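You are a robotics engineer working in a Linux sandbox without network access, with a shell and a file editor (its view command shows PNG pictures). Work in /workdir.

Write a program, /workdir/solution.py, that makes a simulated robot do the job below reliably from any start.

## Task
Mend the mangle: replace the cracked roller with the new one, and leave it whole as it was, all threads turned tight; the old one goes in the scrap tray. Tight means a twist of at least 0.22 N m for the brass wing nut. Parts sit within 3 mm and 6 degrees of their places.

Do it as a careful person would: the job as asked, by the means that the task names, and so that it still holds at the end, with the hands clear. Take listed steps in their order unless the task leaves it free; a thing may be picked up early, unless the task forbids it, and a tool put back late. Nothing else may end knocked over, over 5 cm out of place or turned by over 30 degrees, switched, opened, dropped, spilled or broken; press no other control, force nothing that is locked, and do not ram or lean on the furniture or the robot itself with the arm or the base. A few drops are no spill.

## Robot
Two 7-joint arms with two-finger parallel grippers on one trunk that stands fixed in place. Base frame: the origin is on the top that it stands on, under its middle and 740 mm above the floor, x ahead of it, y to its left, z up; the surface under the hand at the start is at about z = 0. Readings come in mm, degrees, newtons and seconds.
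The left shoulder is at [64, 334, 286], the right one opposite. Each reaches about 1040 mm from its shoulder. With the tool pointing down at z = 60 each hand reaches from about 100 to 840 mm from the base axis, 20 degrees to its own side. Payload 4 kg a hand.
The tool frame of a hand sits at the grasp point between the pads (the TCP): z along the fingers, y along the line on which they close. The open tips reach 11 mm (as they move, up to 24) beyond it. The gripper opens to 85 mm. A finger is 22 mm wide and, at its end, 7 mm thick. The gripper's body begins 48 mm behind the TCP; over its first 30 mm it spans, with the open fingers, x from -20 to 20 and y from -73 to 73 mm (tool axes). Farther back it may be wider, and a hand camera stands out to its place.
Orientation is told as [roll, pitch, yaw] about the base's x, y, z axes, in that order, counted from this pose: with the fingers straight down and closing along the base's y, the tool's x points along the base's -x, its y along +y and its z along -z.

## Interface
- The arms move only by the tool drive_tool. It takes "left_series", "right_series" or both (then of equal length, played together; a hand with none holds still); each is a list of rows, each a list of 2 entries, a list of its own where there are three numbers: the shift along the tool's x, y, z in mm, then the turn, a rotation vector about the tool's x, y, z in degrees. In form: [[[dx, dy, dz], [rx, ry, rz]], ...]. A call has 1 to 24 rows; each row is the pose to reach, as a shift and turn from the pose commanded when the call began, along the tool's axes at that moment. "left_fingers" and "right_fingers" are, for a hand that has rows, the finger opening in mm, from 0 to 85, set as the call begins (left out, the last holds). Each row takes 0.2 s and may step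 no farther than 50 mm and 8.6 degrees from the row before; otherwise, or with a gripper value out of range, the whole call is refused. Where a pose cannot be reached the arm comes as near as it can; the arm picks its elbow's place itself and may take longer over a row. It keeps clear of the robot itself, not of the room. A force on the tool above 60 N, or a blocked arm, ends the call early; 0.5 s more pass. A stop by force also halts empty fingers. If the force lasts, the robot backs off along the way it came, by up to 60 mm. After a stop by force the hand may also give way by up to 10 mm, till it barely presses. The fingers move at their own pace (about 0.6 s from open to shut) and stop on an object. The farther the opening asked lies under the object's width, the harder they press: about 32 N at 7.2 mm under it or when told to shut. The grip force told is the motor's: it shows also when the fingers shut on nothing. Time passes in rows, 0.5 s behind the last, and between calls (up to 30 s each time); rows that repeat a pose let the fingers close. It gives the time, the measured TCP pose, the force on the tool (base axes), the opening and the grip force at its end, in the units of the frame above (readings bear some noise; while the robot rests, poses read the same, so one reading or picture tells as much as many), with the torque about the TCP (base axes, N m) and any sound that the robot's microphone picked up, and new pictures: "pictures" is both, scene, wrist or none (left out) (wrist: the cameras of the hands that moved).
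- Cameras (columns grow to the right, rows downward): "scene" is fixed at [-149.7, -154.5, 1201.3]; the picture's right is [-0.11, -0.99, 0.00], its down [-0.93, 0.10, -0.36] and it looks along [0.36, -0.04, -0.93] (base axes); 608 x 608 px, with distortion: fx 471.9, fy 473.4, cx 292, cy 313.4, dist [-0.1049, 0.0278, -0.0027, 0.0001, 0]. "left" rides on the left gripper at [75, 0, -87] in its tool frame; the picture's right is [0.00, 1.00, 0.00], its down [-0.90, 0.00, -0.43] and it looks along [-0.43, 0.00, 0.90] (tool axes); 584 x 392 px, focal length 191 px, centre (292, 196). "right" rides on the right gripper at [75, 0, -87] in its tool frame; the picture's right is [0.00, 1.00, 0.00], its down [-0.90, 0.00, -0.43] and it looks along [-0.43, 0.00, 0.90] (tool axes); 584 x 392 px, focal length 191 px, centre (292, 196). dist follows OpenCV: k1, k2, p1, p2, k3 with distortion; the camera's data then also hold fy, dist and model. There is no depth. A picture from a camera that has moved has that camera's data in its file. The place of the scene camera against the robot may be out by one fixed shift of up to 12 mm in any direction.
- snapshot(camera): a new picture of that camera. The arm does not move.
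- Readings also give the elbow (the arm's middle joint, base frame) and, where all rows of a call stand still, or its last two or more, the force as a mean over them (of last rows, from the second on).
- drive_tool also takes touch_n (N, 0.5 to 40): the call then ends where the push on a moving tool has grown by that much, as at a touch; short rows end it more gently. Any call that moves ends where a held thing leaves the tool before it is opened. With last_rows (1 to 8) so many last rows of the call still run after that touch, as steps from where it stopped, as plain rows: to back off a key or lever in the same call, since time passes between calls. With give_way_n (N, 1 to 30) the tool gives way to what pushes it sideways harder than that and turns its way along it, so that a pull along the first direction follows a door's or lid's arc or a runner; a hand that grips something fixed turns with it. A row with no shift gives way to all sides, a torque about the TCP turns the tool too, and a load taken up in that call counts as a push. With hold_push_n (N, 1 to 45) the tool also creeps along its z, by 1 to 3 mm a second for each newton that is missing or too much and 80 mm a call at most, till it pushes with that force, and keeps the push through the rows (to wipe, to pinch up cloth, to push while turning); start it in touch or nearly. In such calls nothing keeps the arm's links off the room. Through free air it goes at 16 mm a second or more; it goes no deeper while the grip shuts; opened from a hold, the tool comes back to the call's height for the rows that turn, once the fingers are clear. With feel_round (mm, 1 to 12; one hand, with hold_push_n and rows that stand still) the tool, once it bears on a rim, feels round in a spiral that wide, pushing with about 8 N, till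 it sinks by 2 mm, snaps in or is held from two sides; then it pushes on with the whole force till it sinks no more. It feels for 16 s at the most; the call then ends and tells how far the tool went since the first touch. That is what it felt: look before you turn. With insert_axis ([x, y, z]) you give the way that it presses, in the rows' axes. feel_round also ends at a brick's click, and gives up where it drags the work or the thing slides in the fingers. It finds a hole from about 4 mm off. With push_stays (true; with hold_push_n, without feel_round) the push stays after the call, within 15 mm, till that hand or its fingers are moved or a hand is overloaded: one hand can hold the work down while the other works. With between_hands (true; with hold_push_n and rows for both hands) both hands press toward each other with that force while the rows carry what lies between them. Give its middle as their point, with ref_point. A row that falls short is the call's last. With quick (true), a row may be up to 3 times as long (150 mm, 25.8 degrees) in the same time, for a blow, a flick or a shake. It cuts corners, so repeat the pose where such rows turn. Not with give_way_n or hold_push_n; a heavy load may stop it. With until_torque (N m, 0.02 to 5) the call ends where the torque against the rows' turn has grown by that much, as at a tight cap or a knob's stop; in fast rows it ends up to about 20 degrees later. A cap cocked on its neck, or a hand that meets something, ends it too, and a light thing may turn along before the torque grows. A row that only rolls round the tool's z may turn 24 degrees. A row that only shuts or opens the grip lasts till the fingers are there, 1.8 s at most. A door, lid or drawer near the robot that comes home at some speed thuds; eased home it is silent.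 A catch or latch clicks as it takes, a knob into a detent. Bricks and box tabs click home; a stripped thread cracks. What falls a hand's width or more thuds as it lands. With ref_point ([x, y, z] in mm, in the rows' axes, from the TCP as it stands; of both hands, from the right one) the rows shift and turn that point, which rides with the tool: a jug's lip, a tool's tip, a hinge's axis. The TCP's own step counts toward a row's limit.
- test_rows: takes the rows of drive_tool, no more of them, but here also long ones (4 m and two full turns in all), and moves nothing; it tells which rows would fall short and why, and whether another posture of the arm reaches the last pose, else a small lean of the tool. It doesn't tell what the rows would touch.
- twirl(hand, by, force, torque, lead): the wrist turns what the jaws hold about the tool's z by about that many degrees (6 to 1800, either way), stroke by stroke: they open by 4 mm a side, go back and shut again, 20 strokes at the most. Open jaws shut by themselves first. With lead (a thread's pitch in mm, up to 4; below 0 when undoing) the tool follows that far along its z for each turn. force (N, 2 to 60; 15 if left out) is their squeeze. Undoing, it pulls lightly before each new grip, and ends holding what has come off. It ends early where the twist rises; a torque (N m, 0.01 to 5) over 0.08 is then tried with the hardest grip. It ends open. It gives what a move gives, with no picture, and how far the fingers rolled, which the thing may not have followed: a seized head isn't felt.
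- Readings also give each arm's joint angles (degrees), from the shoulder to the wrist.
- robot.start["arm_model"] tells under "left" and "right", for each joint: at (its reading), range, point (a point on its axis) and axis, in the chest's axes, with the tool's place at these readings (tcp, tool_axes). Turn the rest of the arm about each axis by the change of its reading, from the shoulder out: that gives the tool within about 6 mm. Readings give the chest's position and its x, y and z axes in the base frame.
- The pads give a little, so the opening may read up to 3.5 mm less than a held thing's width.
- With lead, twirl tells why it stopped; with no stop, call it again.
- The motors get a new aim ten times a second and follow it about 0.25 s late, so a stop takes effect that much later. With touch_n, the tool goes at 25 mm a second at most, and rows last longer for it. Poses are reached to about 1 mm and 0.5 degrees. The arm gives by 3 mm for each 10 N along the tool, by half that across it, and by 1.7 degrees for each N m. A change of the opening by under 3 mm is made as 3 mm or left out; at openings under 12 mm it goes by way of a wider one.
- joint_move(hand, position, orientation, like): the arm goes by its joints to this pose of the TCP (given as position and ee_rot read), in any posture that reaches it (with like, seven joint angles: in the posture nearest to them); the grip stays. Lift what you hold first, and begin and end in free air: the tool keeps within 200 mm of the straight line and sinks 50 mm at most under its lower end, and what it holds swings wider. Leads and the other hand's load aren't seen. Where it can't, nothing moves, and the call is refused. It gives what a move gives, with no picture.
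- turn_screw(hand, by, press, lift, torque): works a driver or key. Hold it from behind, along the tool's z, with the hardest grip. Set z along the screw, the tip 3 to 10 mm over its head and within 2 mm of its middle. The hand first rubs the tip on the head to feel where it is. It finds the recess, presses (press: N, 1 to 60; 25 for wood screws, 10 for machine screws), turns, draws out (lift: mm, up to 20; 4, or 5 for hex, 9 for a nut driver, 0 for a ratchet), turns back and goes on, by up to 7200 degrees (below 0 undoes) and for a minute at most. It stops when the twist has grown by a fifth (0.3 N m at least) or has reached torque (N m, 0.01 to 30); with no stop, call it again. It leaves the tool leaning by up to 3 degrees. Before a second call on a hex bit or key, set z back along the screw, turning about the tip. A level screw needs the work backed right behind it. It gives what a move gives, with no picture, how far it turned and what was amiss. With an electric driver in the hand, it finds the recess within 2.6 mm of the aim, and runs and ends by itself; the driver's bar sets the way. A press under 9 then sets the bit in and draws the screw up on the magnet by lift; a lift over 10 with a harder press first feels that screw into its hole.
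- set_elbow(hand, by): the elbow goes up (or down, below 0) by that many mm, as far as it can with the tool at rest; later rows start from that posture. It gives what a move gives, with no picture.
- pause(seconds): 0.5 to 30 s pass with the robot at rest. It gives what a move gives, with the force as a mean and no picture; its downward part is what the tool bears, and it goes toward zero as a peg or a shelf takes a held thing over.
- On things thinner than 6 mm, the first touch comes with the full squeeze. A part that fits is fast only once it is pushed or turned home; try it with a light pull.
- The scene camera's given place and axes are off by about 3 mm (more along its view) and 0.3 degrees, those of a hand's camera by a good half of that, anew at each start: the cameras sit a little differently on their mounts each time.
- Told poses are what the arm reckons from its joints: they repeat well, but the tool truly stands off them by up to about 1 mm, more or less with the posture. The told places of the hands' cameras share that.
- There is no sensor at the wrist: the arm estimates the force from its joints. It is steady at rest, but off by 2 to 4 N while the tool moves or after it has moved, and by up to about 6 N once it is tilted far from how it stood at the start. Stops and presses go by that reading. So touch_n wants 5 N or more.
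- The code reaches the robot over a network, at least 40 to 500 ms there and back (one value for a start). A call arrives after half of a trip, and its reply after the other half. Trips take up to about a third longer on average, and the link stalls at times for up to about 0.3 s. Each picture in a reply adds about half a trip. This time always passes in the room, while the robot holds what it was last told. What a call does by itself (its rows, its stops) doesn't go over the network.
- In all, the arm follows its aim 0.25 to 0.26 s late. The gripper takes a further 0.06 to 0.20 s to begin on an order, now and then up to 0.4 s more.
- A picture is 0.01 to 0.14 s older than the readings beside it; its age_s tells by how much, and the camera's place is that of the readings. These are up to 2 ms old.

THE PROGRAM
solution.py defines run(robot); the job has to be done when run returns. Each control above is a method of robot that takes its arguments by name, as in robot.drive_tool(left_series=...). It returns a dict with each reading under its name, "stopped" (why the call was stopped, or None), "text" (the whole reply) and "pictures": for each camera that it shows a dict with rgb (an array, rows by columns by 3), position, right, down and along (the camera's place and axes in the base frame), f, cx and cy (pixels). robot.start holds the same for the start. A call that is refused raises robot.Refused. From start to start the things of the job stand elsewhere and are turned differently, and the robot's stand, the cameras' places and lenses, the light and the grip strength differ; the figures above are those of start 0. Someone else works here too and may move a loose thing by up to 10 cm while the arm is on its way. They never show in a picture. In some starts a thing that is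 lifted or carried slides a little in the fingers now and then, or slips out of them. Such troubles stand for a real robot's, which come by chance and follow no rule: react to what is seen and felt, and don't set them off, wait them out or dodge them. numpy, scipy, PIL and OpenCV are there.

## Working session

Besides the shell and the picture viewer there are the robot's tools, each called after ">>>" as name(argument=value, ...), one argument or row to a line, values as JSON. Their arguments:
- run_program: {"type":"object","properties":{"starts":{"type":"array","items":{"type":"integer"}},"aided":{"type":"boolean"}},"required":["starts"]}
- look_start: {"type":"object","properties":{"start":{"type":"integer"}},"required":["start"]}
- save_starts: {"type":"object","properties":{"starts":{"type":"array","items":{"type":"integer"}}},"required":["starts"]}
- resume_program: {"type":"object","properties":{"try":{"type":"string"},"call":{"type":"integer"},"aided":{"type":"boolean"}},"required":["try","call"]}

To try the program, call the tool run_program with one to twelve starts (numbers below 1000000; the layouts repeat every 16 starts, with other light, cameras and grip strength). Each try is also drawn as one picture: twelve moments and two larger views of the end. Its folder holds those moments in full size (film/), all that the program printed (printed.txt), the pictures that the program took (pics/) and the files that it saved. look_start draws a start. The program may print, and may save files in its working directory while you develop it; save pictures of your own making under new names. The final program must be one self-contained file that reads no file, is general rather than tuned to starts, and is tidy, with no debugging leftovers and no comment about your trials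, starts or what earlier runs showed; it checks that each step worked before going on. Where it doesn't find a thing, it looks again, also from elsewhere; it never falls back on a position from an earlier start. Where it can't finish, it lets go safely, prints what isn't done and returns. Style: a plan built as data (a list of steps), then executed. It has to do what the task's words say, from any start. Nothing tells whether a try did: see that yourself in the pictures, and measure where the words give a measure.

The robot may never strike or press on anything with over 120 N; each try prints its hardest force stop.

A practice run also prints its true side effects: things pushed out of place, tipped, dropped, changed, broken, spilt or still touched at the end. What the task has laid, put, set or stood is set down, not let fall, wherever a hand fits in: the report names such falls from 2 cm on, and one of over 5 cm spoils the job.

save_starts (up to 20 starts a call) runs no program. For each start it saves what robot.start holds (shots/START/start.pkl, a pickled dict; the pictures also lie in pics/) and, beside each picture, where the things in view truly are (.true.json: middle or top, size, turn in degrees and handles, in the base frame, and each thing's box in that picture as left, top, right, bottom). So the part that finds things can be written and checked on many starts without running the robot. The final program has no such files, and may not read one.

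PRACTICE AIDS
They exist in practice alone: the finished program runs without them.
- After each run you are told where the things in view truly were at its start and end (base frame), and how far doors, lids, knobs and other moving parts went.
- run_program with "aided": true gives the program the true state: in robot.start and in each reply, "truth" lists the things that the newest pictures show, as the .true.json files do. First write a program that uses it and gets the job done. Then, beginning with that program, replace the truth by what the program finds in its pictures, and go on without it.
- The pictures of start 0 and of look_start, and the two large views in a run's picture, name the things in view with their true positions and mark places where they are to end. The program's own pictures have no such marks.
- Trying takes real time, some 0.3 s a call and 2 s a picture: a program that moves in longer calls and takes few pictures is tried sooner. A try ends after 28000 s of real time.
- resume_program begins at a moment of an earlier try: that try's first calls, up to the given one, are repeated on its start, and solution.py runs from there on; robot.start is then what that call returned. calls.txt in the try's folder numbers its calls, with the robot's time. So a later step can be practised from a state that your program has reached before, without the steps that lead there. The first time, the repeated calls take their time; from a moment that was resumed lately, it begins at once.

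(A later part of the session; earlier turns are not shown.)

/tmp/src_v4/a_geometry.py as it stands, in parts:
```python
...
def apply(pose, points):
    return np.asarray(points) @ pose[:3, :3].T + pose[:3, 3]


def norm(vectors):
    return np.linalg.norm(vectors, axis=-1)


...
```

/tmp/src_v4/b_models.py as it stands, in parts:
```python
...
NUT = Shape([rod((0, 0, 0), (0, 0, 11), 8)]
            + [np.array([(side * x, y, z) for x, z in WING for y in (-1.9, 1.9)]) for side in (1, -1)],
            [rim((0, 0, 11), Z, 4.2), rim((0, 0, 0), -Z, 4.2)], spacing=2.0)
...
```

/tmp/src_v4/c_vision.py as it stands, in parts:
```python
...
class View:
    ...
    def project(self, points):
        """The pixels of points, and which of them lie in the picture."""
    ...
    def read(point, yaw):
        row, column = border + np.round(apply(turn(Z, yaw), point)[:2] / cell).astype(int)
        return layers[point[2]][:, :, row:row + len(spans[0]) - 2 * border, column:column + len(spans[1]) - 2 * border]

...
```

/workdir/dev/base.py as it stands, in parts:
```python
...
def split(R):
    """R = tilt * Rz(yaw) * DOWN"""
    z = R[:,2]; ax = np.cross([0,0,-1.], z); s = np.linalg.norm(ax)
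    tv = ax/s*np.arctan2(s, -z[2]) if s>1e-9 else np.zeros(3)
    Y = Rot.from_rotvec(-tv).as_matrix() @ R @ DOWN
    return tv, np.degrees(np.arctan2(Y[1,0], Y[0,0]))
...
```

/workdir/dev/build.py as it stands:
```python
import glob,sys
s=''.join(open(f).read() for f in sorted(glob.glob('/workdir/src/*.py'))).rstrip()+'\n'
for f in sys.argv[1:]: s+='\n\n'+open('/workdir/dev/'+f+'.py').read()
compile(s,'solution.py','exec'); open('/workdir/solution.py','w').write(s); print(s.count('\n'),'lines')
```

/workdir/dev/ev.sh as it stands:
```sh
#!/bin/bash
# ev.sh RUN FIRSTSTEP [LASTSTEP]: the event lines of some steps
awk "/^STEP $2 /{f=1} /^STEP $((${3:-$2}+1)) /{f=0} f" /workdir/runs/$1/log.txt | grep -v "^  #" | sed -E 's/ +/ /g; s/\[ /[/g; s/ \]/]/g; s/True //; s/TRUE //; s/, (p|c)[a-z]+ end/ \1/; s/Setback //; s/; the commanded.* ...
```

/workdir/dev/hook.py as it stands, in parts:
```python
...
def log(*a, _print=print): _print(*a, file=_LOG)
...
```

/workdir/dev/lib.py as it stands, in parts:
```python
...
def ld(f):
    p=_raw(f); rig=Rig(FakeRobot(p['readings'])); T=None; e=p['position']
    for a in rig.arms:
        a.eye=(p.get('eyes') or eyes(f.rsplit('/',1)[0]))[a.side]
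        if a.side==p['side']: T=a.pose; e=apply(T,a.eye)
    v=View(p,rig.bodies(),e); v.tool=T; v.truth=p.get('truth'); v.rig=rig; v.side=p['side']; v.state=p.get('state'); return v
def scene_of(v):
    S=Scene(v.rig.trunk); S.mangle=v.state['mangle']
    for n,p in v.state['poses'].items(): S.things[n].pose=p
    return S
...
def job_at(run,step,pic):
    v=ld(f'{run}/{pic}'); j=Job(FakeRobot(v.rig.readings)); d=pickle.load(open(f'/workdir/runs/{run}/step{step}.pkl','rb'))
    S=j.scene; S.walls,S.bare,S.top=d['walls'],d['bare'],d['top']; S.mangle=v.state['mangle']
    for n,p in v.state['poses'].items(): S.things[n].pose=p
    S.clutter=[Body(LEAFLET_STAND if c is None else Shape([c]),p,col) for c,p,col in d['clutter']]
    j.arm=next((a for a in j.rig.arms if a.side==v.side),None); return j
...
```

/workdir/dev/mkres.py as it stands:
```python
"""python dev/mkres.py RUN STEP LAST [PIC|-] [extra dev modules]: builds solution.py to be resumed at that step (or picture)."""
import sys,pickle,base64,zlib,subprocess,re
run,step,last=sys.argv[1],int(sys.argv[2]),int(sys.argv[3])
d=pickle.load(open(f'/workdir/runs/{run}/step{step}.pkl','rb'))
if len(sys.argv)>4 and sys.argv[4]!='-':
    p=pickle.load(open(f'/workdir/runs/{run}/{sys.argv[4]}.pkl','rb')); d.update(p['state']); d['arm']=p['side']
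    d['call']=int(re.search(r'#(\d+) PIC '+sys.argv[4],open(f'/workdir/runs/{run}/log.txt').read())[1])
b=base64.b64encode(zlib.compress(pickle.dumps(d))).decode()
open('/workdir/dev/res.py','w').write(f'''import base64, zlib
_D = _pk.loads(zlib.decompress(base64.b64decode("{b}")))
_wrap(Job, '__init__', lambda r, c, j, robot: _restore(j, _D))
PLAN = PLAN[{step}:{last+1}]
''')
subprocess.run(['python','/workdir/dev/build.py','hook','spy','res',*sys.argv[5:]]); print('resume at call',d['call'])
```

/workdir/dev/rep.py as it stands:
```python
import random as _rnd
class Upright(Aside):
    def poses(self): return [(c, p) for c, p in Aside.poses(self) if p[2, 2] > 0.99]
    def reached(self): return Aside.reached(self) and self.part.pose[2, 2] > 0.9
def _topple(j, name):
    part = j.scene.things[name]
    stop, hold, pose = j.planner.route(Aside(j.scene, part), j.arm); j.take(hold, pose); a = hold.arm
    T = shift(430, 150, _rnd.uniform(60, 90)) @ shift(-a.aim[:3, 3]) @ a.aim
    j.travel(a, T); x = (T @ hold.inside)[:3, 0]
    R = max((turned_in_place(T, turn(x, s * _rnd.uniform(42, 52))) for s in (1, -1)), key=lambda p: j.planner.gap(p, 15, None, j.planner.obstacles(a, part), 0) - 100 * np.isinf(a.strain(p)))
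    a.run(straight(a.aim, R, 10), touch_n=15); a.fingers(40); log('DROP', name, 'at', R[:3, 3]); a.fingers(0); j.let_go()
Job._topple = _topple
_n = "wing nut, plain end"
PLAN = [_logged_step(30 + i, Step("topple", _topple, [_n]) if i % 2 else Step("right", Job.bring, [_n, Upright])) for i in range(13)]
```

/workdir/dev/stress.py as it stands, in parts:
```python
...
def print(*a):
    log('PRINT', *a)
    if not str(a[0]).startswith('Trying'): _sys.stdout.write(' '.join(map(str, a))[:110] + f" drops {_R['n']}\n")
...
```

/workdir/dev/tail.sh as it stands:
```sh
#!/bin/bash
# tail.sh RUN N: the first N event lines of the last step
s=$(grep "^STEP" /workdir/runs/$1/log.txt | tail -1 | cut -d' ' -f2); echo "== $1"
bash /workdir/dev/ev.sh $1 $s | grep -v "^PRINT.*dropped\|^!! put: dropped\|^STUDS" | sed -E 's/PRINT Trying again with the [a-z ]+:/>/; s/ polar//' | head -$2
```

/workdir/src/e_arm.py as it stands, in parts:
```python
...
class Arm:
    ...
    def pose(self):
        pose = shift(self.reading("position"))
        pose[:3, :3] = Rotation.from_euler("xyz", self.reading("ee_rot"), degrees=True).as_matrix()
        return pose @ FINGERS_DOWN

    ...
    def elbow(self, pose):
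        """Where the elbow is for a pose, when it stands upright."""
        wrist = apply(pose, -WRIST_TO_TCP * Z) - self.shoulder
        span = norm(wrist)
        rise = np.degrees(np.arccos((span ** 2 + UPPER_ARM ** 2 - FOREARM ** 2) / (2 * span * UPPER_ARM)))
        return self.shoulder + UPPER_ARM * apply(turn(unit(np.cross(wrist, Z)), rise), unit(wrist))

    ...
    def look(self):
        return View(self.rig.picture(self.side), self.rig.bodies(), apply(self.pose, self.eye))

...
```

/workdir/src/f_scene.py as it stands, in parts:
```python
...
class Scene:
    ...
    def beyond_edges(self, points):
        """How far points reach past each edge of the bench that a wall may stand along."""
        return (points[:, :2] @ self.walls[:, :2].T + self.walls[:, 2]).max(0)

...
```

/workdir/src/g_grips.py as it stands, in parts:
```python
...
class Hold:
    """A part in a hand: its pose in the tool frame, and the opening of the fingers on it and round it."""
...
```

```bash
cd /workdir; bash dev/tail.sh 026_start2 22; bash dev/ev.sh 025_start2 3 4 | head -12
```

```text
== 026_start2
STEP 32 right #902 t1577.7 cpu6
ID wing nut p q0.0 max0.64 n22 [437.7 189.3 6.] yaw 84.6 tilt 88.5 err [0.3 1.4 -1.7] yaw -95.0 tilt 90
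ID wing nut p q0.61 max0.63 n6 [437.7 189.4 6.3] yaw 84.0 tilt 87.0 err [0.3 1.6 -1.1] yaw -95.0 tilt 90
TAKE wing nut p right w40 [422.8 190.8 23.] [628.9 54.9 23. 118.3 0.6 -1.1] #914
!! take: the fingers shut to 15 mm, not 40 mm
ID wing nut p q0.0 max0.49 n22 [483.6 192. 8.4] yaw -110.6 tilt 87.9 err [1.4 -0.6 0.8] yaw -111.0 tilt 90
ID wing nut p q0.43 max0.49 n22 [483.6 192.1 10.] yaw -110.7 tilt 87.6 err [1.4 -0.5 2.4] yaw -111.0 tilt 90
TAKE wing nut p left w40 [497.8 187.4 23.5] [461.1 -16.4 23.5 -3.7 -2.4 0.2] #937
PUT wing nut p Aside #952
HOLD q0.61 slid0.62 d[-0.1 0.1 1.1] r[0. -0. 1.4] err [0.7 -1.1 0.9] yaw -32.0 tilt 17
LOWER wing nut p high 40.8 off [0.4 0.2]
!! put: it came to rest 41 mm too high
PUT wing nut p Aside #960
!! put: stopped in row 3 (left hand): the held thing left the tool
ID wing nut p q0.0 max0.34 n22 [441.5 235.5 12.4] yaw -68.7 tilt 120.0 err [-72. -76.8 -0.8] yaw -165.0 tilt 90
ID wing nut p q0.16 max0.48 n22 [509.7 299.8 6.6] yaw -164.6 tilt 89.4 err [1.9 1. -1.3] yaw -165.0 tilt 90
ID wing nut p q0.32 max0.34 n22 [508.7 299.3 6.6] yaw -163.2 tilt 89.4 err [0.7 0.3 -1.3] yaw -165.0 tilt 90
ID wing nut p q0.35 max0.35 n22 [508.3 298.9 6.6] yaw -163.4 tilt 89.4 err [0.3 -0. -1.3] yaw -165.0 tilt 90
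ID wing nut p q0.36 max0.36 n22 [508.5 299.1 6.6] yaw -163.0 tilt 89.4 err [0.5 0.1 -1.3] yaw -165.0 tilt 90
ID wing nut p q0.35 max0.35 n22 [508.6 299.1 6.6] yaw -163.5 tilt 89.4 err [0.6 0.1 -1.3] yaw -165.0 tilt 90
ID wing nut p q0.35 max0.35 n22 [508.4 298.9 6.6] yaw -164.0 tilt 89.4 err [0.6 0. -1.3] yaw -165.0 tilt 90
ID wing nut p q0.33 max0.34 n22 [509.3 299.1 6.6] yaw -164.2 tilt 89.4 err [1.4 0.2 -1.3] yaw -165.0 tilt 90
STEP 3 take off the wing nut p #51 t64.2 cpu14
ID wing nut p q0.44 max0.46 n22 [245.2 290.7 193.3] yaw 90.1 tilt 0.0 err [0.2 -0.3 -0.2] yaw -90.0 tilt 0
TAKE wing nut p left w15 [245.2 290.7 219.7] polar [189.4 -12. 219.7 -55.4 0. -0.] #58
OFF [245.8 291.2 201.5] strokes 13
PUT wing nut p Aside #120
DROP wing nut p at [468.9 203.9 198.]
!! put: dropped
PRINT Trying again with the wing nut p: dropped
ID wing nut p q0.61 max0.62 n6 [468. 202.5 0.2] yaw 147.9 tilt 0.5 err [1. 0.4 -0.3] yaw -32.0 tilt 0
STEP 4 take off the wing nut c #131 t225.3 cpu20
ID wing nut c q0.45 max0.46 n22 [245.8 8.3 193.4] yaw -90.2 tilt 0.0 err [0.8 -0.7 -0.1] yaw -90.0 tilt 0
TAKE wing nut c left w15 [245.8 8.3 219.8] polar [371.5 -60. 219.8 -7.8 0. -0.] #138
```

```bash
cd /workdir; awk '/^STEP 32/{f=1} f' runs/026_start2/log.txt | grep -A14 "^TAKE" | head -16 | cut -c1-200; bash dev/ev.sh 022_start34 3 3; cat >> dev/rep.py <<'E'
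_shut = Hold.shut
def _shut2(h):
    if h.width == 40: h.arm.look()
    try: _shut(h)
    finally:
        if h.width == 40: h.arm.look()
Hold.shut = _shut2
E
python dev/mkres.py 022_start34 4 4 - rep
```

```text
TAKE wing nut, plain end right w40 [422.8 190.8  23. ] polar [628.9  54.9  23.  118.3   0.6  -1.1] #914
  #915 test left cross<travel<park every row is in reach
  #916 drive l cross<travel<park n20 t1616.0 p[128.8,517.8,450.5] r[-0.2,0.0,-110.0] F[-0.6,-0.3,-3.3] Tz-0.23 w34.7 g0.0 q[-134,-21,-35,92,-12,105,27] ez678 hardest press of base, trunk or arm so far
  #917 set_e l raise_elbow<park<travel n0 t1617.4 p[129.1,518.0,450.3] r[-0.2,-0.1,-110.1] F[-0.8,-0.7,-2.7] Tz-0.16 w34.7 g0.1 q[-122,-18,-31,92,-9,104,21] ez684 hardest press of base, trunk or arm s
  #918 test right cross<travel<take every row is in reach
  #919 drive r cross<travel<take n24 t1623.8 p[502.1,-21.3,158.0] r[2.0,1.6,-47.6] F[-0.6,-0.5,-1.2] Tz-0.15 w60.5 g0.1 q[25,38,-15,81,9,60,91] ez616 hardest press of base, trunk or arm so far: 118 N 
  #920 test right cross<travel<take every row is in reach
  #921 drive r cross<travel<take n7 t1626.0 p[423.1,190.8,75.1] r[1.0,0.0,-6.7] F[0.1,0.3,0.6] Tz-0.26 w60.5 g0.0 q[46,58,-21,60,19,65,108] ez513 hardest press of base, trunk or arm so far: 118 N | st
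  #922 drive r take<bring<skill n12 t1629.9 p[422.7,191.5,23.9] r[1.1,0.1,-6.8] F[0.2,-0.4,0.6] Tz-0.11 w60.5 g0.1 q[46,62,-20,62,20,59,107] ez488 hardest press of base, trunk or arm so far: 118 N | s
  #923 drive r fingers<shut<take n1 t1631.6 p[424.2,195.6,31.6] r[2.0,-0.4,-6.8] F[1.2,1.6,6.6] Tz-0.17 w15.1 g42.0 q[46,61,-20,62,20,58,107] ez493 hardest press of base, trunk or arm so far: 118 N | 
  #924 drive r fingers<withdraw<take n1 t1633.3 p[424.0,195.1,31.3] r[2.0,-0.4,-6.8] F[0.2,-1.0,-2.4] Tz-0.26 w59.9 g0.0 q[46,61,-20,62,20,58,107] ez493 hardest press of base, trunk or arm so far: 118
  #925 drive r rise<withdraw<take n7 t1635.4 p[422.8,191.5,75.8] r[1.7,0.0,-6.8] F[0.7,-0.5,-3.1] Tz-0.27 w59.9 g0.1 q[46,57,-22,61,19,64,107] ez515 hardest press of base, trunk or arm so far: 118 N |
!! take: Setback the fingers shut to 15 mm, not 40 mm
  #926 test right cross<travel<look_from every row is in reach
  #927 drive r cross<travel<look_from n9 t1638.2 p[424.1,112.5,80.8] r[0.1,0.2,-66.9] F[0.5,1.2,-0.6] Tz-0.2 w59.9 g0.1 q[46,48,-8,76,7,56,58] ez566 hardest press of base, trunk or arm so far: 118 N |
--
STEP 3 take off the wing nut p #49 t66.0 cpu13
ID wing nut p q0.51 max0.51 n22 [244.9 291. 194.] yaw 90.2 tilt 0.0 
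TAKE wing nut p left w15 [244.9 291. 220.4] polar [188.9 -11.9 220.4 -55.4 0. -0.] #56
OFF [245.6 291.1 201.6] strokes 13
PUT wing nut p Aside #119
HOLD q0.63 slid0.64 d[-0.8 0.1 -1.2] r[0. 0. -0.3] 
LOWER wing nut p high 0.5 off [0.3 -0.8]
ID wing nut p q0.68 max0.68 n6 [430.5 190. 0.] yaw 90.0 tilt 0.0 
1904 lines
resume at call 136
```

```bash
cd /workdir; grep "#923 " runs/026_start2/log.txt | cut -c170-; grep -c "hardest press" runs/0{18,22,25}*/log.txt | grep -v ":0"; for r in $(grep -l "hardest press" runs/0{18,22,25}*/log.txt); do echo $r; grep "hardest press" $r | sed -E 's/.*(#[0-9]+ [a-z_]+ . [a-z_<]+).*so far: ([0-9]+) N.*/\2 \1/' | uniq -w3 | head -4; done
```

```text
, trunk or arm so far: 118 N | stops so far: 4
runs/025_start2/log.txt:241
runs/025_start2/log.txt
54 #559 drive r cross<_dropping<travel
82 #561 drive r cross<_dropping<travel
```

```bash
cd /workdir; grep -B9 -A9 "#559 " runs/025_start2/log.txt | cut -c1-260
```

```text
  #551 drive r cross<_dropping<travel n21 t966.9 p[370.7,-123.7,84.1] r[-12.5,0.8,167.3] F[1.8,-0.2,0.5] Tz-0.16 w68.8 g0.0 q[7,28,-24,127,7,19,-47] ez659 
  #552 test right cross<_dropping<travel every row is in reach
  #553 drive r cross<_dropping<travel n13 t970.3 p[334.7,-146.9,76.2] r[-0.1,-20.2,67.8] F[2.2,1.1,0.8] Tz0.0 w68.8 g0.1 q[-4,28,-31,141,-43,1,-91] ez660 
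  #554 drive r take<bring<skill n11 t973.2 p[333.5,-146.4,30.0] r[0.0,-20.2,68.0] F[1.0,-0.9,0.4] Tz0.03 w68.8 g0.1 q[-7,41,-36,143,-34,-14,-97] ez607 
  #555 drive r fingers<shut<take n1 t974.9 p[333.5,-146.5,30.1] r[0.1,-20.2,68.0] F[0.9,-0.7,-0.2] Tz0.04 w49.1 g41.7 q[-7,41,-36,143,-34,-14,-97] ez608 
  #556 drive r take<bring<skill n13 t978.3 p[334.2,-146.4,87.7] r[0.0,-20.2,68.0] F[1.5,-0.4,-4.0] Tz-0.05 w49.1 g41.7 q[-3,24,-28,140,-38,5,-97] ez670 
PUT block, crank end Aside #556
  #557 drive r cross<_dropping<travel n1 t979.5 p[333.9,-146.4,94.4] r[0.1,-20.1,68.0] F[0.5,0.1,-3.9] Tz-0.12 w49.1 g41.3 q[-2,23,-27,140,-38,7,-97] ez675 
  #558 test right cross<_dropping<travel every row is in reach
  #559 drive r cross<_dropping<travel n24 t985.6 p[365.3,-121.2,93.2] r[-49.2,17.0,-159.8] F[-0.3,-2.0,-3.7] Tz-0.13 w49.1 g42.0 q[-48,69,-67,127,27,20,4] ez441 the right upper arm leant on something, up to 58 N | hardest press of base, trunk or arm so far: 54
!! put: Setback stopped in row 22 (right hand): the arm was blocked (upper arm on something outside); the commanded pose is now the measured one
PRINT Trying again with the block, crank end: stopped in row 22 (right hand): the arm was blocked (upper arm on something outside); the commanded pose is now the measured one
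PUT block, crank end Aside #559
  #560 test right cross<_dropping<travel every row is in reach
  #561 drive r cross<_dropping<travel n10 t988.6 p[370.7,-110.9,94.4] r[-47.8,24.4,-154.1] F[1.6,-1.8,-3.6] Tz0.18 w49.1 g41.8 q[-47,71,-68,127,30,19,9] ez429 the right upper arm leant on something, up to 82 N | hardest press of base, trunk or arm so far: 82 N
!! put: Setback stopped in row 3 (right hand): the arm was blocked (upper arm on something outside); the commanded pose is now the measured one
PUT block, crank end Aside #561
  #562 test right cross<_dropping<travel every row is in reach
  #563 drive r cross<_dropping<travel n9 t990.7 p[374.3,-114.3,91.2] r[-47.4,28.8,-150.8] F[1.7,-0.7,-4.1] Tz0.14 w49.1 g41.3 q[-48,74,-69,126,33,20,13] ez409 the right upper arm leant on something, up to 50 N | hardest press of base, trunk or arm so far: 82 N
```

>>> resume_program(
  try="022_start34",
  call=136,
  aided=true,
)

```text
start 34: the program ran to its end; ended at 410 s after 120 calls; force stops 0; side effects: none; picture: runs/027_start34/film.png
truly, at the start (base frame, mm): new roller middle [81.0, 142.0, 23.0], turned -153.0 degrees; pressure bar middle [245.0, 150.0, 186.0], turned -90.0 degrees; bearing block middle [245.0, 281.0, 137.0], turned 90.0 degrees; coil spring middle [245.0, 291.0, 163.0], turned -90.0 degrees; bearing block middle [245.0, 20.0, 137.0], turned -90.0 degrees; coil spring middle [245.0, 9.0, 163.0], turned -90.0 degrees; brass wing nut middle [245.0, 291.0, 204.0], turned -90.0 degrees; brass wing nut middle [245.0, 9.0, 204.0], turned -90.0 degrees; cracked roller middle [245.0, 150.0, 126.0], turned -90.0 degrees; mangle scrap top [170.0, -210.0, 4.0], turned -90.0 degrees; mangle leaflet middle [492.0, 529.0, 133.0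], turned -88.0 degrees; roller rest middle [205.0, 475.0, 6.0], turned -90.0 degrees; table mangle crank middle [245.0, 118.0, 74.0], turned to 0.0 degrees (shut 0.0, open 360.0)
truly, at the end (base frame, mm): new roller middle [81.0, 142.0, 23.0], turned -153.0 degrees; pressure bar middle [245.0, 150.0, 186.0], turned -90.0 degrees; bearing block middle [245.0, 281.0, 137.0], turned 90.0 degrees; coil spring middle [245.0, 291.0, 163.0], turned -90.0 degrees; bearing block middle [245.0, 20.0, 137.0], turned -90.0 degrees; coil spring middle [245.0, 9.0, 163.0], turned -90.0 degrees; brass wing nut middle [560.0, 98.0, 8.0], turned 83.0 degrees; brass wing nut middle [245.0, 9.0, 204.0], turned -90.0 degrees; cracked roller middle [245.0, 150.0, 126.0], turned -90.0 degrees; mangle scrap top [170.0, -210.0, 4.0], turned -90.0 degrees
truly, parts that move: table mangle crank turns from 0 (shut) to 360 (open) degrees: 0 at the start, 0 to 0 on the way, 0 at the end
Trying again with the wing nut, plain end: stopped in row 8 (left hand): the held thing left the tool; the commanded pose is now the measured one
Trying again with the wing nut, plain end: no grip reaches it
Trying again with the wing nut, plain end: no grip reaches it
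Trying again with the wing nut, plain end: no grip reaches it
Trying again with the wing nut, plain end: no grip reaches it
Trying again with the wing nut, plain end: no grip reaches it
Trying again with the wing nut, plain end: no grip reaches it
Trying again with the wing nut, plain end: no grip reaches it
Trying again with the wing nut, plain end: no grip reaches it
Trying again with the wing nut, plain end: no grip reaches it
Trying again with the wing nut, plain end: no grip reaches it
Trying again with the wing nut, plain end: no grip reaches it
Stopped: the wing nut, plain end could not be brought to its place. Not done: right; topple; right; topple; right; topple; right; topple; right; topple; right
```

```bash
cd /workdir; bash dev/ev.sh 027_start34 31 32 | head -18; awk '/^STEP 32/{f=1} f' runs/027_start34/log.txt | grep -A22 "^TAKE" | grep -v test | head -18 | cut -c1-170; cat > /tmp/e2.py <<'E'
exec(open('/workdir/dev/lib.py').read())
for run in sorted(glob.glob('/workdir/runs/02[25]_*')):
    run=run.split('/')[-1]; j=job_at(run,4,'v020'); out={}
    for l in open(f'/workdir/runs/{run}/log.txt'):
        m=re.match(r'  #(\d+) drive (.) (\S+) n\d+ t\S+ p(\S+) r(\S+) .* q(\S+) ez(\d+)',l)
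        if not m: continue
        a=j.rig.arms[m[2]=='r']; j.rig.readings[a.side+'_position']=eval(m[4]); j.rig.readings[a.side+'_ee_rot']=eval(m[5]); q=np.radians(eval(m[6]))
        e=a.shoulder+421*np.array([np.sin(q[1])*np.cos(q[0]),np.sin(q[1])*np.sin(q[0]),np.cos(q[1])])
        if a.side=='left': e[1]=2*a.shoulder[1]-e[1] if abs(2*a.shoulder[1]-e[1]-a.elbow(a.pose)[1])<abs(e[1]-a.elbow(a.pose)[1]) and 0 else e[1]
        out.setdefault(a.side,[]).append((a.elbow(a.pose)[2]-int(m[7]), norm(a.elbow(a.pose)-e), j.scene.beyond_edges(e[None]).max(), j.scene.beyond_edges(a.elbow(a.pose)[None]).max(), int(m[1])))
    print(run,*[f"{s[0]}: sag>60 {np.sum(np.array(o)[:,0]>60)} max {np.nanmax(o,0)[:4].round()} med {np.nanmedian(o,0)[1]:.0f} |" for s,o in out.items()])
E
python /tmp/e2.py 2>&1 | grep -v Warn | head -30
```

```text
STEP 31 topple #142 t251.7 cpu1
TAKE wing nut p left w15 [430.8 190.2 26.4] polar [396.1 -20.7 26.4 -46.8 0. -0.] #142
DROP wing nut p at [430. 150. 76.5]
STEP 32 right #156 t276.2 cpu2
ID wing nut p q0.0 max0.62 n17 [470.5 91.2 9.4] yaw 95.9 tilt 88.9 err [-0.1 1.3 1.6] yaw 96.0 tilt 90
ID wing nut p q0.55 max0.59 n17 [470.9 91.2 7.9] yaw 96.9 tilt 89.5 err [0.3 1.5 -0.] yaw 96.0 tilt 90
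TAKE wing nut p left w40 [485.3 96.8 27.2] polar [452.6 -22.6 27.2 29.6 -9.7 -5.5] #170
!! take: stopped in row 8 (left hand): the held thing left the tool
ID wing nut p q0.0 max0.58 n17 [549.5 100. 9.1] yaw 82.9 tilt 89.2 err [-0.1 0.6 1.3] yaw 83.0 tilt 90
ID wing nut p q0.59 max0.63 n6 [549.9 100.3 7.5] yaw 82.6 tilt 88.3 err [0.3 0.9 -0.2] yaw 83.0 tilt 90
ID wing nut p q0.6 max0.62 n6 [550. 100.2 7.1] yaw 83.0 tilt 88.7 err [0.4 0.8 -0.7] yaw 83.0 tilt 90
ID wing nut p q0.62 max0.63 n6 [550. 100.4 7.6] yaw 82.9 tilt 88.2 err [0.4 1. -0.1] yaw 83.0 tilt 90
ID wing nut p q0.59 max0.59 n22 [550. 100.2 7.6] yaw 83.0 tilt 88.2 err [0.4 0.9 -0.1] yaw 83.0 tilt 90
ID wing nut p q0.6 max0.62 n6 [549.9 100.2 7.8] yaw 82.7 tilt 89.2 err [0.3 0.9 -0.1] yaw 83.0 tilt 90
ID wing nut p q0.57 max0.59 n22 [550.1 100.3 6.7] yaw 82.5 tilt 87.7 err [0.5 0.9 -0.8] yaw 83.0 tilt 90
ID wing nut p q0.6 max0.63 n6 [550. 100.7 8.4] yaw 83.1 tilt 88.7 err [0.4 1.4 0.6] yaw 83.0 tilt 90
ID wing nut p q0.6 max0.62 n6 [549.8 100. 7.] yaw 83.0 tilt 88.0 err [0.2 0.6 -0.7] yaw 83.0 tilt 90
ID wing nut p q0.62 max0.63 n6 [550.3 100.3 7.1] yaw 82.6 tilt 88.4 err [0.7 0.9 -0.6] yaw 83.0 tilt 90
TAKE wing nut, plain end left w40 [485.3  96.8  27.2] polar [452.6 -22.6  27.2  29.6  -9.7  -5.5] #170
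  #172 drive l cross<travel<take n10 t318.4 p[485.1,96.8,79.0] r[10.9,-0.2,-172.9] F[-0.3,-2.1,-0.3] Tz0.02 w59.8 g0.0 q[-118,-65,-99,102,-76,83,29] ez458 
  #173 drive l take<bring<skill n12 t321.6 p[485.4,96.3,27.0] r[11.2,0.2,-173.1] F[-1.1,-2.5,1.0] Tz0.22 w59.8 g0.1 q[-118,-70,-102,104,-83,80,33] ez423 
  #174 PIC v007 left picture<look<_shut2
  #175 drive l fingers<shut<_shut2 n1 t323.8 p[485.4,96.3,27.0] r[11.2,0.2,-173.1] F[-1.0,-2.4,1.1] Tz0.22 w41.5 g41.4 q[-118,-70,-102,104,-83,80,33] ez423 
  #176 PIC v008 left picture<look<_shut2
  #177 drive l take<bring<skill n13 t326.3 p[485.4,96.7,62.4] r[11.3,0.3,-173.1] F[-0.7,-2.1,0.0] Tz-0.18 w24.1 g2.3 q[-118,-67,-100,103,-79,82,31] ez446 stopped in row 8
  #178 drive l fingers<withdraw<take n1 t327.9 p[485.4,96.4,62.5] r[11.2,0.2,-173.1] F[-0.9,-2.1,-0.1] Tz-0.18 w60.5 g0.1 q[-118,-67,-100,103,-79,82,31] ez447 
  #179 drive l rise<withdraw<take n4 t329.4 p[485.9,96.8,84.8] r[11.2,0.2,-173.1] F[-0.6,-1.9,-1.5] Tz-0.05 w60.5 g0.0 q[-117,-65,-98,102,-76,83,30] ez460 
!! take: Setback stopped in row 8 (left hand): the held thing left the tool; the commanded pose is now the measured one
  #181 drive l cross<travel<look_from n6 t331.7 p[429.8,150.3,83.5] r[0.0,0.1,156.8] F[-0.6,-1.8,0.1] Tz0.08 w60.5 g0.0 q[-111,-63,-95,110,-66,77,60] ez470 
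  #182 PIC v009 left picture<look<look_from
  #184 drive l cross<travel<look_from n3 t333.6 p[430.7,77.9,83.1] r[-0.2,-0.1,156.9] F[-0.2,-1.7,0.3] Tz0.03 w60.5 g0.1 q[-105,-66,-96,102,-67,80,47] ez453 
  #185 PIC v010 left picture<look<look_from
ID wing nut, plain end True q0.0 max0.58 n17 [549.5 100.    9.1] yaw 82.9 tilt 89.2 TRUE err [-0.1  0.6  1.3] yaw 83.0 tilt 90
  #187 drive l cross<travel<look_from n4 t338.0 p[485.9,167.0,84.0] r[0.1,0.0,156.9] F[-0.8,-1.7,0.6] Tz-0.05 w60.5 g0.1 q[-119,-65,-97,101,-66,79,59] ez460 
  #188 PIC v011 left picture<look<look_from
  #190 drive l cross<travel<look_from n3 t340.1 p[487.2,93.4,83.8] r[-0.1,-0.1,156.9] F[0.0,-2.8,-0.6] Tz-0.03 w60.5 g0.0 q[-114,-67,-97,94,-67,82,47] ez445 
022_start12 l: sag>60 80 max [124. 678. 279. -17.] med 483 | r: sag>60 130 max [ 292.  451. -220. -299.] med 178 |
022_start27 l: sag>60 169 max [ 173.  655. -156. -266.] med 242 | r: sag>60 0 max [   7.   95. -141. -168.] med 40 |
022_start30 l: sag>60 0 max [  9. 563. 165. -66.] med 55 | r: sag>60 50 max [ 249.  426. -215. -293.] med 79 |
022_start31 l: sag>60 47 max [ 135.  586.  127. -117.] med 353 | r: sag>60 65 max [ 182.  434. -189. -219.] med 35 |
022_start32 l: sag>60 28 max [108. 640. 229. -68.] med 423 | r: sag>60 138 max [ 224.  432. -208. -296.] med 103 |
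022_start33 l: sag>60 24 max [ 171.  604.  138. -121.] med 309 | r: sag>60 66 max [ 174.  479. -152. -258.] med 51 |
022_start34 l: sag>60 188 max [ 243.  682. -154. -280.] med 235 | r: sag>60 0 max [  18.  101. -147. -167.] med 59 |
022_start35 l: sag>60 0 max [ 16. 620. 248. -16.] med 409 | r: sag>60 116 max [ 357.  472. -201. -269.] med 103 |
022_start36 l: sag>60 0 max [ 27. 578. 174. -67.] med 378 | r: sag>60 277 max [ 333.  482. -158. -294.] med 258 |
022_start37 l: sag>60 0 max [  9. 601. 230. -18.] med 369 | r: sag>60 150 max [ 324.  492. -185. -261.] med 128 |
022_start38 l: sag>60 28 max [129. 679. 228. -68.] med 415 | r: sag>60 139 max [ 321.  452. -178. -271.] med 88 |
022_start39 l: sag>60 22 max [ 112.  581.  152. -118.] med 320 | r: sag>60 35 max [ 258.  479. -170. -262.] med 72 |
025_start0 l: sag>60 32 max [135. 586. 175. -67.] med 413 | r: sag>60 21 max [ 130.  316. -217. -275.] med 77 |
025_start1 l: sag>60 24 max [ 150.  740.  209. -118.] med 324 | r: sag>60 2 max [  80.  308. -251. -267.] med 82 |
025_start10 l: sag>60 30 max [103. 558. 186. -66.] med 401 | r: sag>60 13 max [  77.  282. -292. -296.] med 37 |
025_start13 l: sag>60 24 max [130. 652. 230. -68.] med 379 | r: sag>60 26 max [  70.  310. -290. -292.] med 67 |
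025_start15 l: sag>60 22 max [104. 630. 159. -76.] med 326 | r: sag>60 20 max [ 179.  400. -208. -281.] med 70 |
025_start2 l: sag>60 115 max [ 247.  694. -159. -266.] med 227 | r: sag>60 10 max [ 178.  332.   84. -167.] med 123 |
025_start3 l: sag>60 30 max [125. 732. 319. -16.] med 483 | r: sag>60 61 max [ 301.  474. -168. -198.] med 100 |
025_start4 l: sag>60 0 max [  4. 576. 170. -69.] med 367 | r: sag>60 280 max [ 312.  499. -163. -292.] med 233 |
025_start5 l: sag>60 0 max [ 28. 513. 188. -15.] med 95 | r: sag>60 56 max [ 138.  326. -149. -231.] med 55 |
025_start6 l: sag>60 24 max [149. 629. 196. -76.] med 178 | r: sag>60 48 max [ 224.  433. -208. -289.] med 42 |
025_start7 l: sag>60 24 max [ 147.  613.  131. -124.] med 352 | r: sag>60 88 max [ 197.  477. -170. -144.] med 86 |
025_start8 l: sag>60 24 max [146. 683. 223. -67.] med 417 | r: sag>60 155 max [ 254.  563. -109. -232.] med 167 |
```

```bash
cd /workdir; grep -h " joint l" runs/022*/log.txt | sed -E 's/.* p(\S+) .* q(\S+) .*/\1 \2/' | head -8; sed -i "s/if a.side=='left': e\[1\]=.*/if a.side=='left': e[1]=2*a.shoulder[1]-e[1]/; s/02\[25\]_/02[25]_/" /tmp/e2.py; python /tmp/e2.py 2>&1 | grep -v Warn | cut -d'|' -f1 | head -24 | awk '{printf "%s %s %s %s; ", $1,$7,$8,$9} END{print ""}'; python - <<'E'
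exec(open('/workdir/dev/lib.py').read())
v=ld('022_start34/v020')
for s in ('left','right'):
    m=v.rig.readings['arm_model'][s]; print(s,np.round(m['axis'][0],2),m['range'])
E
```

```text
[288.5,545.2,398.2] [-29,-1,14,90,0,90,0]
022_start12 249. 128. -17.]; 022_start27 173. 415. -177.; 022_start30 9. 68. -55.; 022_start31 135. 289. 18.; 022_start32 243. 43. -68.]; 022_start33 171. 331. -42.; 022_start34 243. 389. -120.; 022_start35 16. 89. 0.; 022_start36 27. 125. -62.; 022_start37 9. 66. -0.; 022_start38 268. 33. -68.]; 022_start39 112. 274. 61.; 025_start0 274. 30. -67.]; 025_start1 150. 307. 31.; 025_start10 237. 18. -66.]; 025_start13 267. 62. -68.]; 025_start15 251. -50. -76.]; 025_start2 247. 481. -160.; 025_start3 250. 102. -16.]; 025_start4 4. 64. -53.; 025_start5 28. 119. 51.; 025_start6 288. 65. -76.]; 025_start7 147. 307. -2.; 025_start8 289. 25. -67.]; 
left [ 0.  0. -1.] [[-175.0, 175.0], [-126.0, 126.0], [-175.0, 175.0], [2.0, 145.0], [-175.0, 175.0], [-117.0, 117.0], [-175.0, 175.0]]
right [0. 0. 1.] [[-175.0, 175.0], [-126.0, 126.0], [-175.0, 175.0], [2.0, 145.0], [-175.0, 175.0], [-117.0, 117.0], [-175.0, 175.0]]
```

```bash
cd /workdir; ls runs/025_start2/film | head -20; python - <<'E'
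import cv2,glob,numpy as np
L=[]
for r in ('025_start2','022_start12'):
    f=sorted(glob.glob(f'/workdir/runs/{r}/film/*'))
    im=cv2.imread(f[0]); print(im.shape); L.append(cv2.resize(im,(560,int(560*im.shape[0]/im.shape[1]))))
cv2.imwrite('/tmp/p.png',np.hstack(L))
E
```

```text
00_0s.png
01_53s.png
02_96s.png
03_161s.png
04_260s.png
05_403s.png
06_565s.png
07_779s.png
08_962s.png
09_1189s.png
10_1391s.png
11_1671s.png
(400, 640, 3)
(400, 640, 3)
```

View /tmp/p.png

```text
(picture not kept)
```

```bash
cd /workdir; cat > /tmp/e3.py <<'E'
exec(open('/workdir/dev/lib.py').read())
L=[]
for n in ('v005','v006','v007','v008'):
    v=ld('027_start34/'+n); S=scene_of(v); t=S.things['wing nut, plain end']
    c=v.project(apply(t.pose,NUT.centre))[0].round().astype(int); r=45
    L.append(cv2.resize(v.rgb[c[1]-r:c[1]+r,c[0]-r-15:c[0]+r+15],None,fx=4,fy=4,interpolation=cv2.INTER_CUBIC))
    print(n,[x for x in v.truth if 'nut' in x['name']][:1], t.pose[2,:3])
cv2.imwrite('/tmp/p.png',np.vstack([np.hstack(L[:2]),np.hstack(L[2:])])[...,::-1])
E
python /tmp/e3.py; grep -H -A12 "^TAKE wing.*w40" runs/0{16,17,22,25}*/log.txt | grep "TAKE\|shut<\|HOLD\|!! " | sed -E 's/runs.//; s/.log.txt//; s/ +/ /g; s/ F\[.*Tz\S+//; s/ q\[.*//' | cut -c1-140
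```

```text
v005 [{'name': 'brass wing nut', 'centre': [481.0, 91.0, 8.0], 'size': [41.0, 16.0, 21.0], 'yaw': 96.0, 'tilt': 90, 'foot_top_z': [-6.0, 21.0]}] [-0.29  0.96  0.02]
v006 [{'name': 'brass wing nut', 'centre': [481.0, 91.0, 8.0], 'size': [41.0, 16.0, 21.0], 'yaw': 96.0, 'tilt': 90, 'foot_top_z': [-6.0, 21.0]}] [-0.29  0.96  0.02]
v007 [{'name': 'brass wing nut', 'centre': [481.0, 91.0, 8.0], 'size': [41.0, 16.0, 21.0], 'yaw': 96.0, 'tilt': 90, 'foot_top_z': [-6.0, 21.0]}] [-0.26  0.97  0.01]
v008 [{'name': 'brass wing nut', 'centre': [480.0, 91.0, 8.0], 'size': [41.0, 16.0, 21.0], 'yaw': 97.0, 'tilt': 90, 'foot_top_z': [-5.0, 21.0]}] [-0.26  0.97  0.01]
017_start8:TAKE wing nut, crank end right w40 [ 322.2 -482.9 24.7] polar [253.4 -34.6 24.7 16. 4.3 -9.2] #555
017_start8- #559 drive r fingers<shut<take n1 t1186.6 p[323.1,-481.1,27.5] r[-2.2,9.9,161.6] w15.3 g30.9
017_start8-!! take: Setback the fingers shut to 15 mm, not 40 mm
022_start31:TAKE wing nut, crank end right w40 [ 483.1 -419.3 22.9] polar [428.4 -11.5 22.9 47.8 -0.6 -0.7] #614
022_start31- #618 drive r fingers<shut<take n1 t1026.9 p[482.7,-418.9,23.1] r[1.0,0.1,-143.7] w40.3 g43.6
022_start31-HOLD q0.6 slid0.63 d[-1.5 0.3 -0.1] r[ 0. -0. -1.6] 
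025_start2:TAKE wing nut, plain end left w40 [422.2 167.6 25.7] polar [407.4 -32.1 25.7 -55.1 10.3 2.7] #877
025_start2- #881 drive l fingers<shut<take n1 t1560.3 p[423.0,166.8,28.3] r[-3.9,-9.9,93.2] w15.1 g41.8
025_start2-!! take: Setback the fingers shut to 15 mm, not 40 mm
025_start2:TAKE wing nut, plain end right w40 [413.7 162.5 25. ] polar [ 570.5 50.3 25. -116.9 8. -6.4] #889
025_start2- #898 drive r fingers<shut<take n1 t1599.8 p[416.8,163.6,31.4] r[-2.7,-10.1,113.4] w15.1 g41.7
025_start2-!! take: Setback the fingers shut to 15 mm, not 40 mm
025_start8:TAKE wing nut, crank end right w40 [ 457.2 -443.6 25.2] polar [367. -20.6 25.2 51.1 6.1 -8.3] #630
025_start8- #634 drive r fingers<shut<take n1 t1135.0 p[460.4,-447.9,32.0] r[3.9,10.4,-148.9] w15.5 g30.8
025_start8-!! take: Setback the fingers shut to 16 mm, not 40 mm
```

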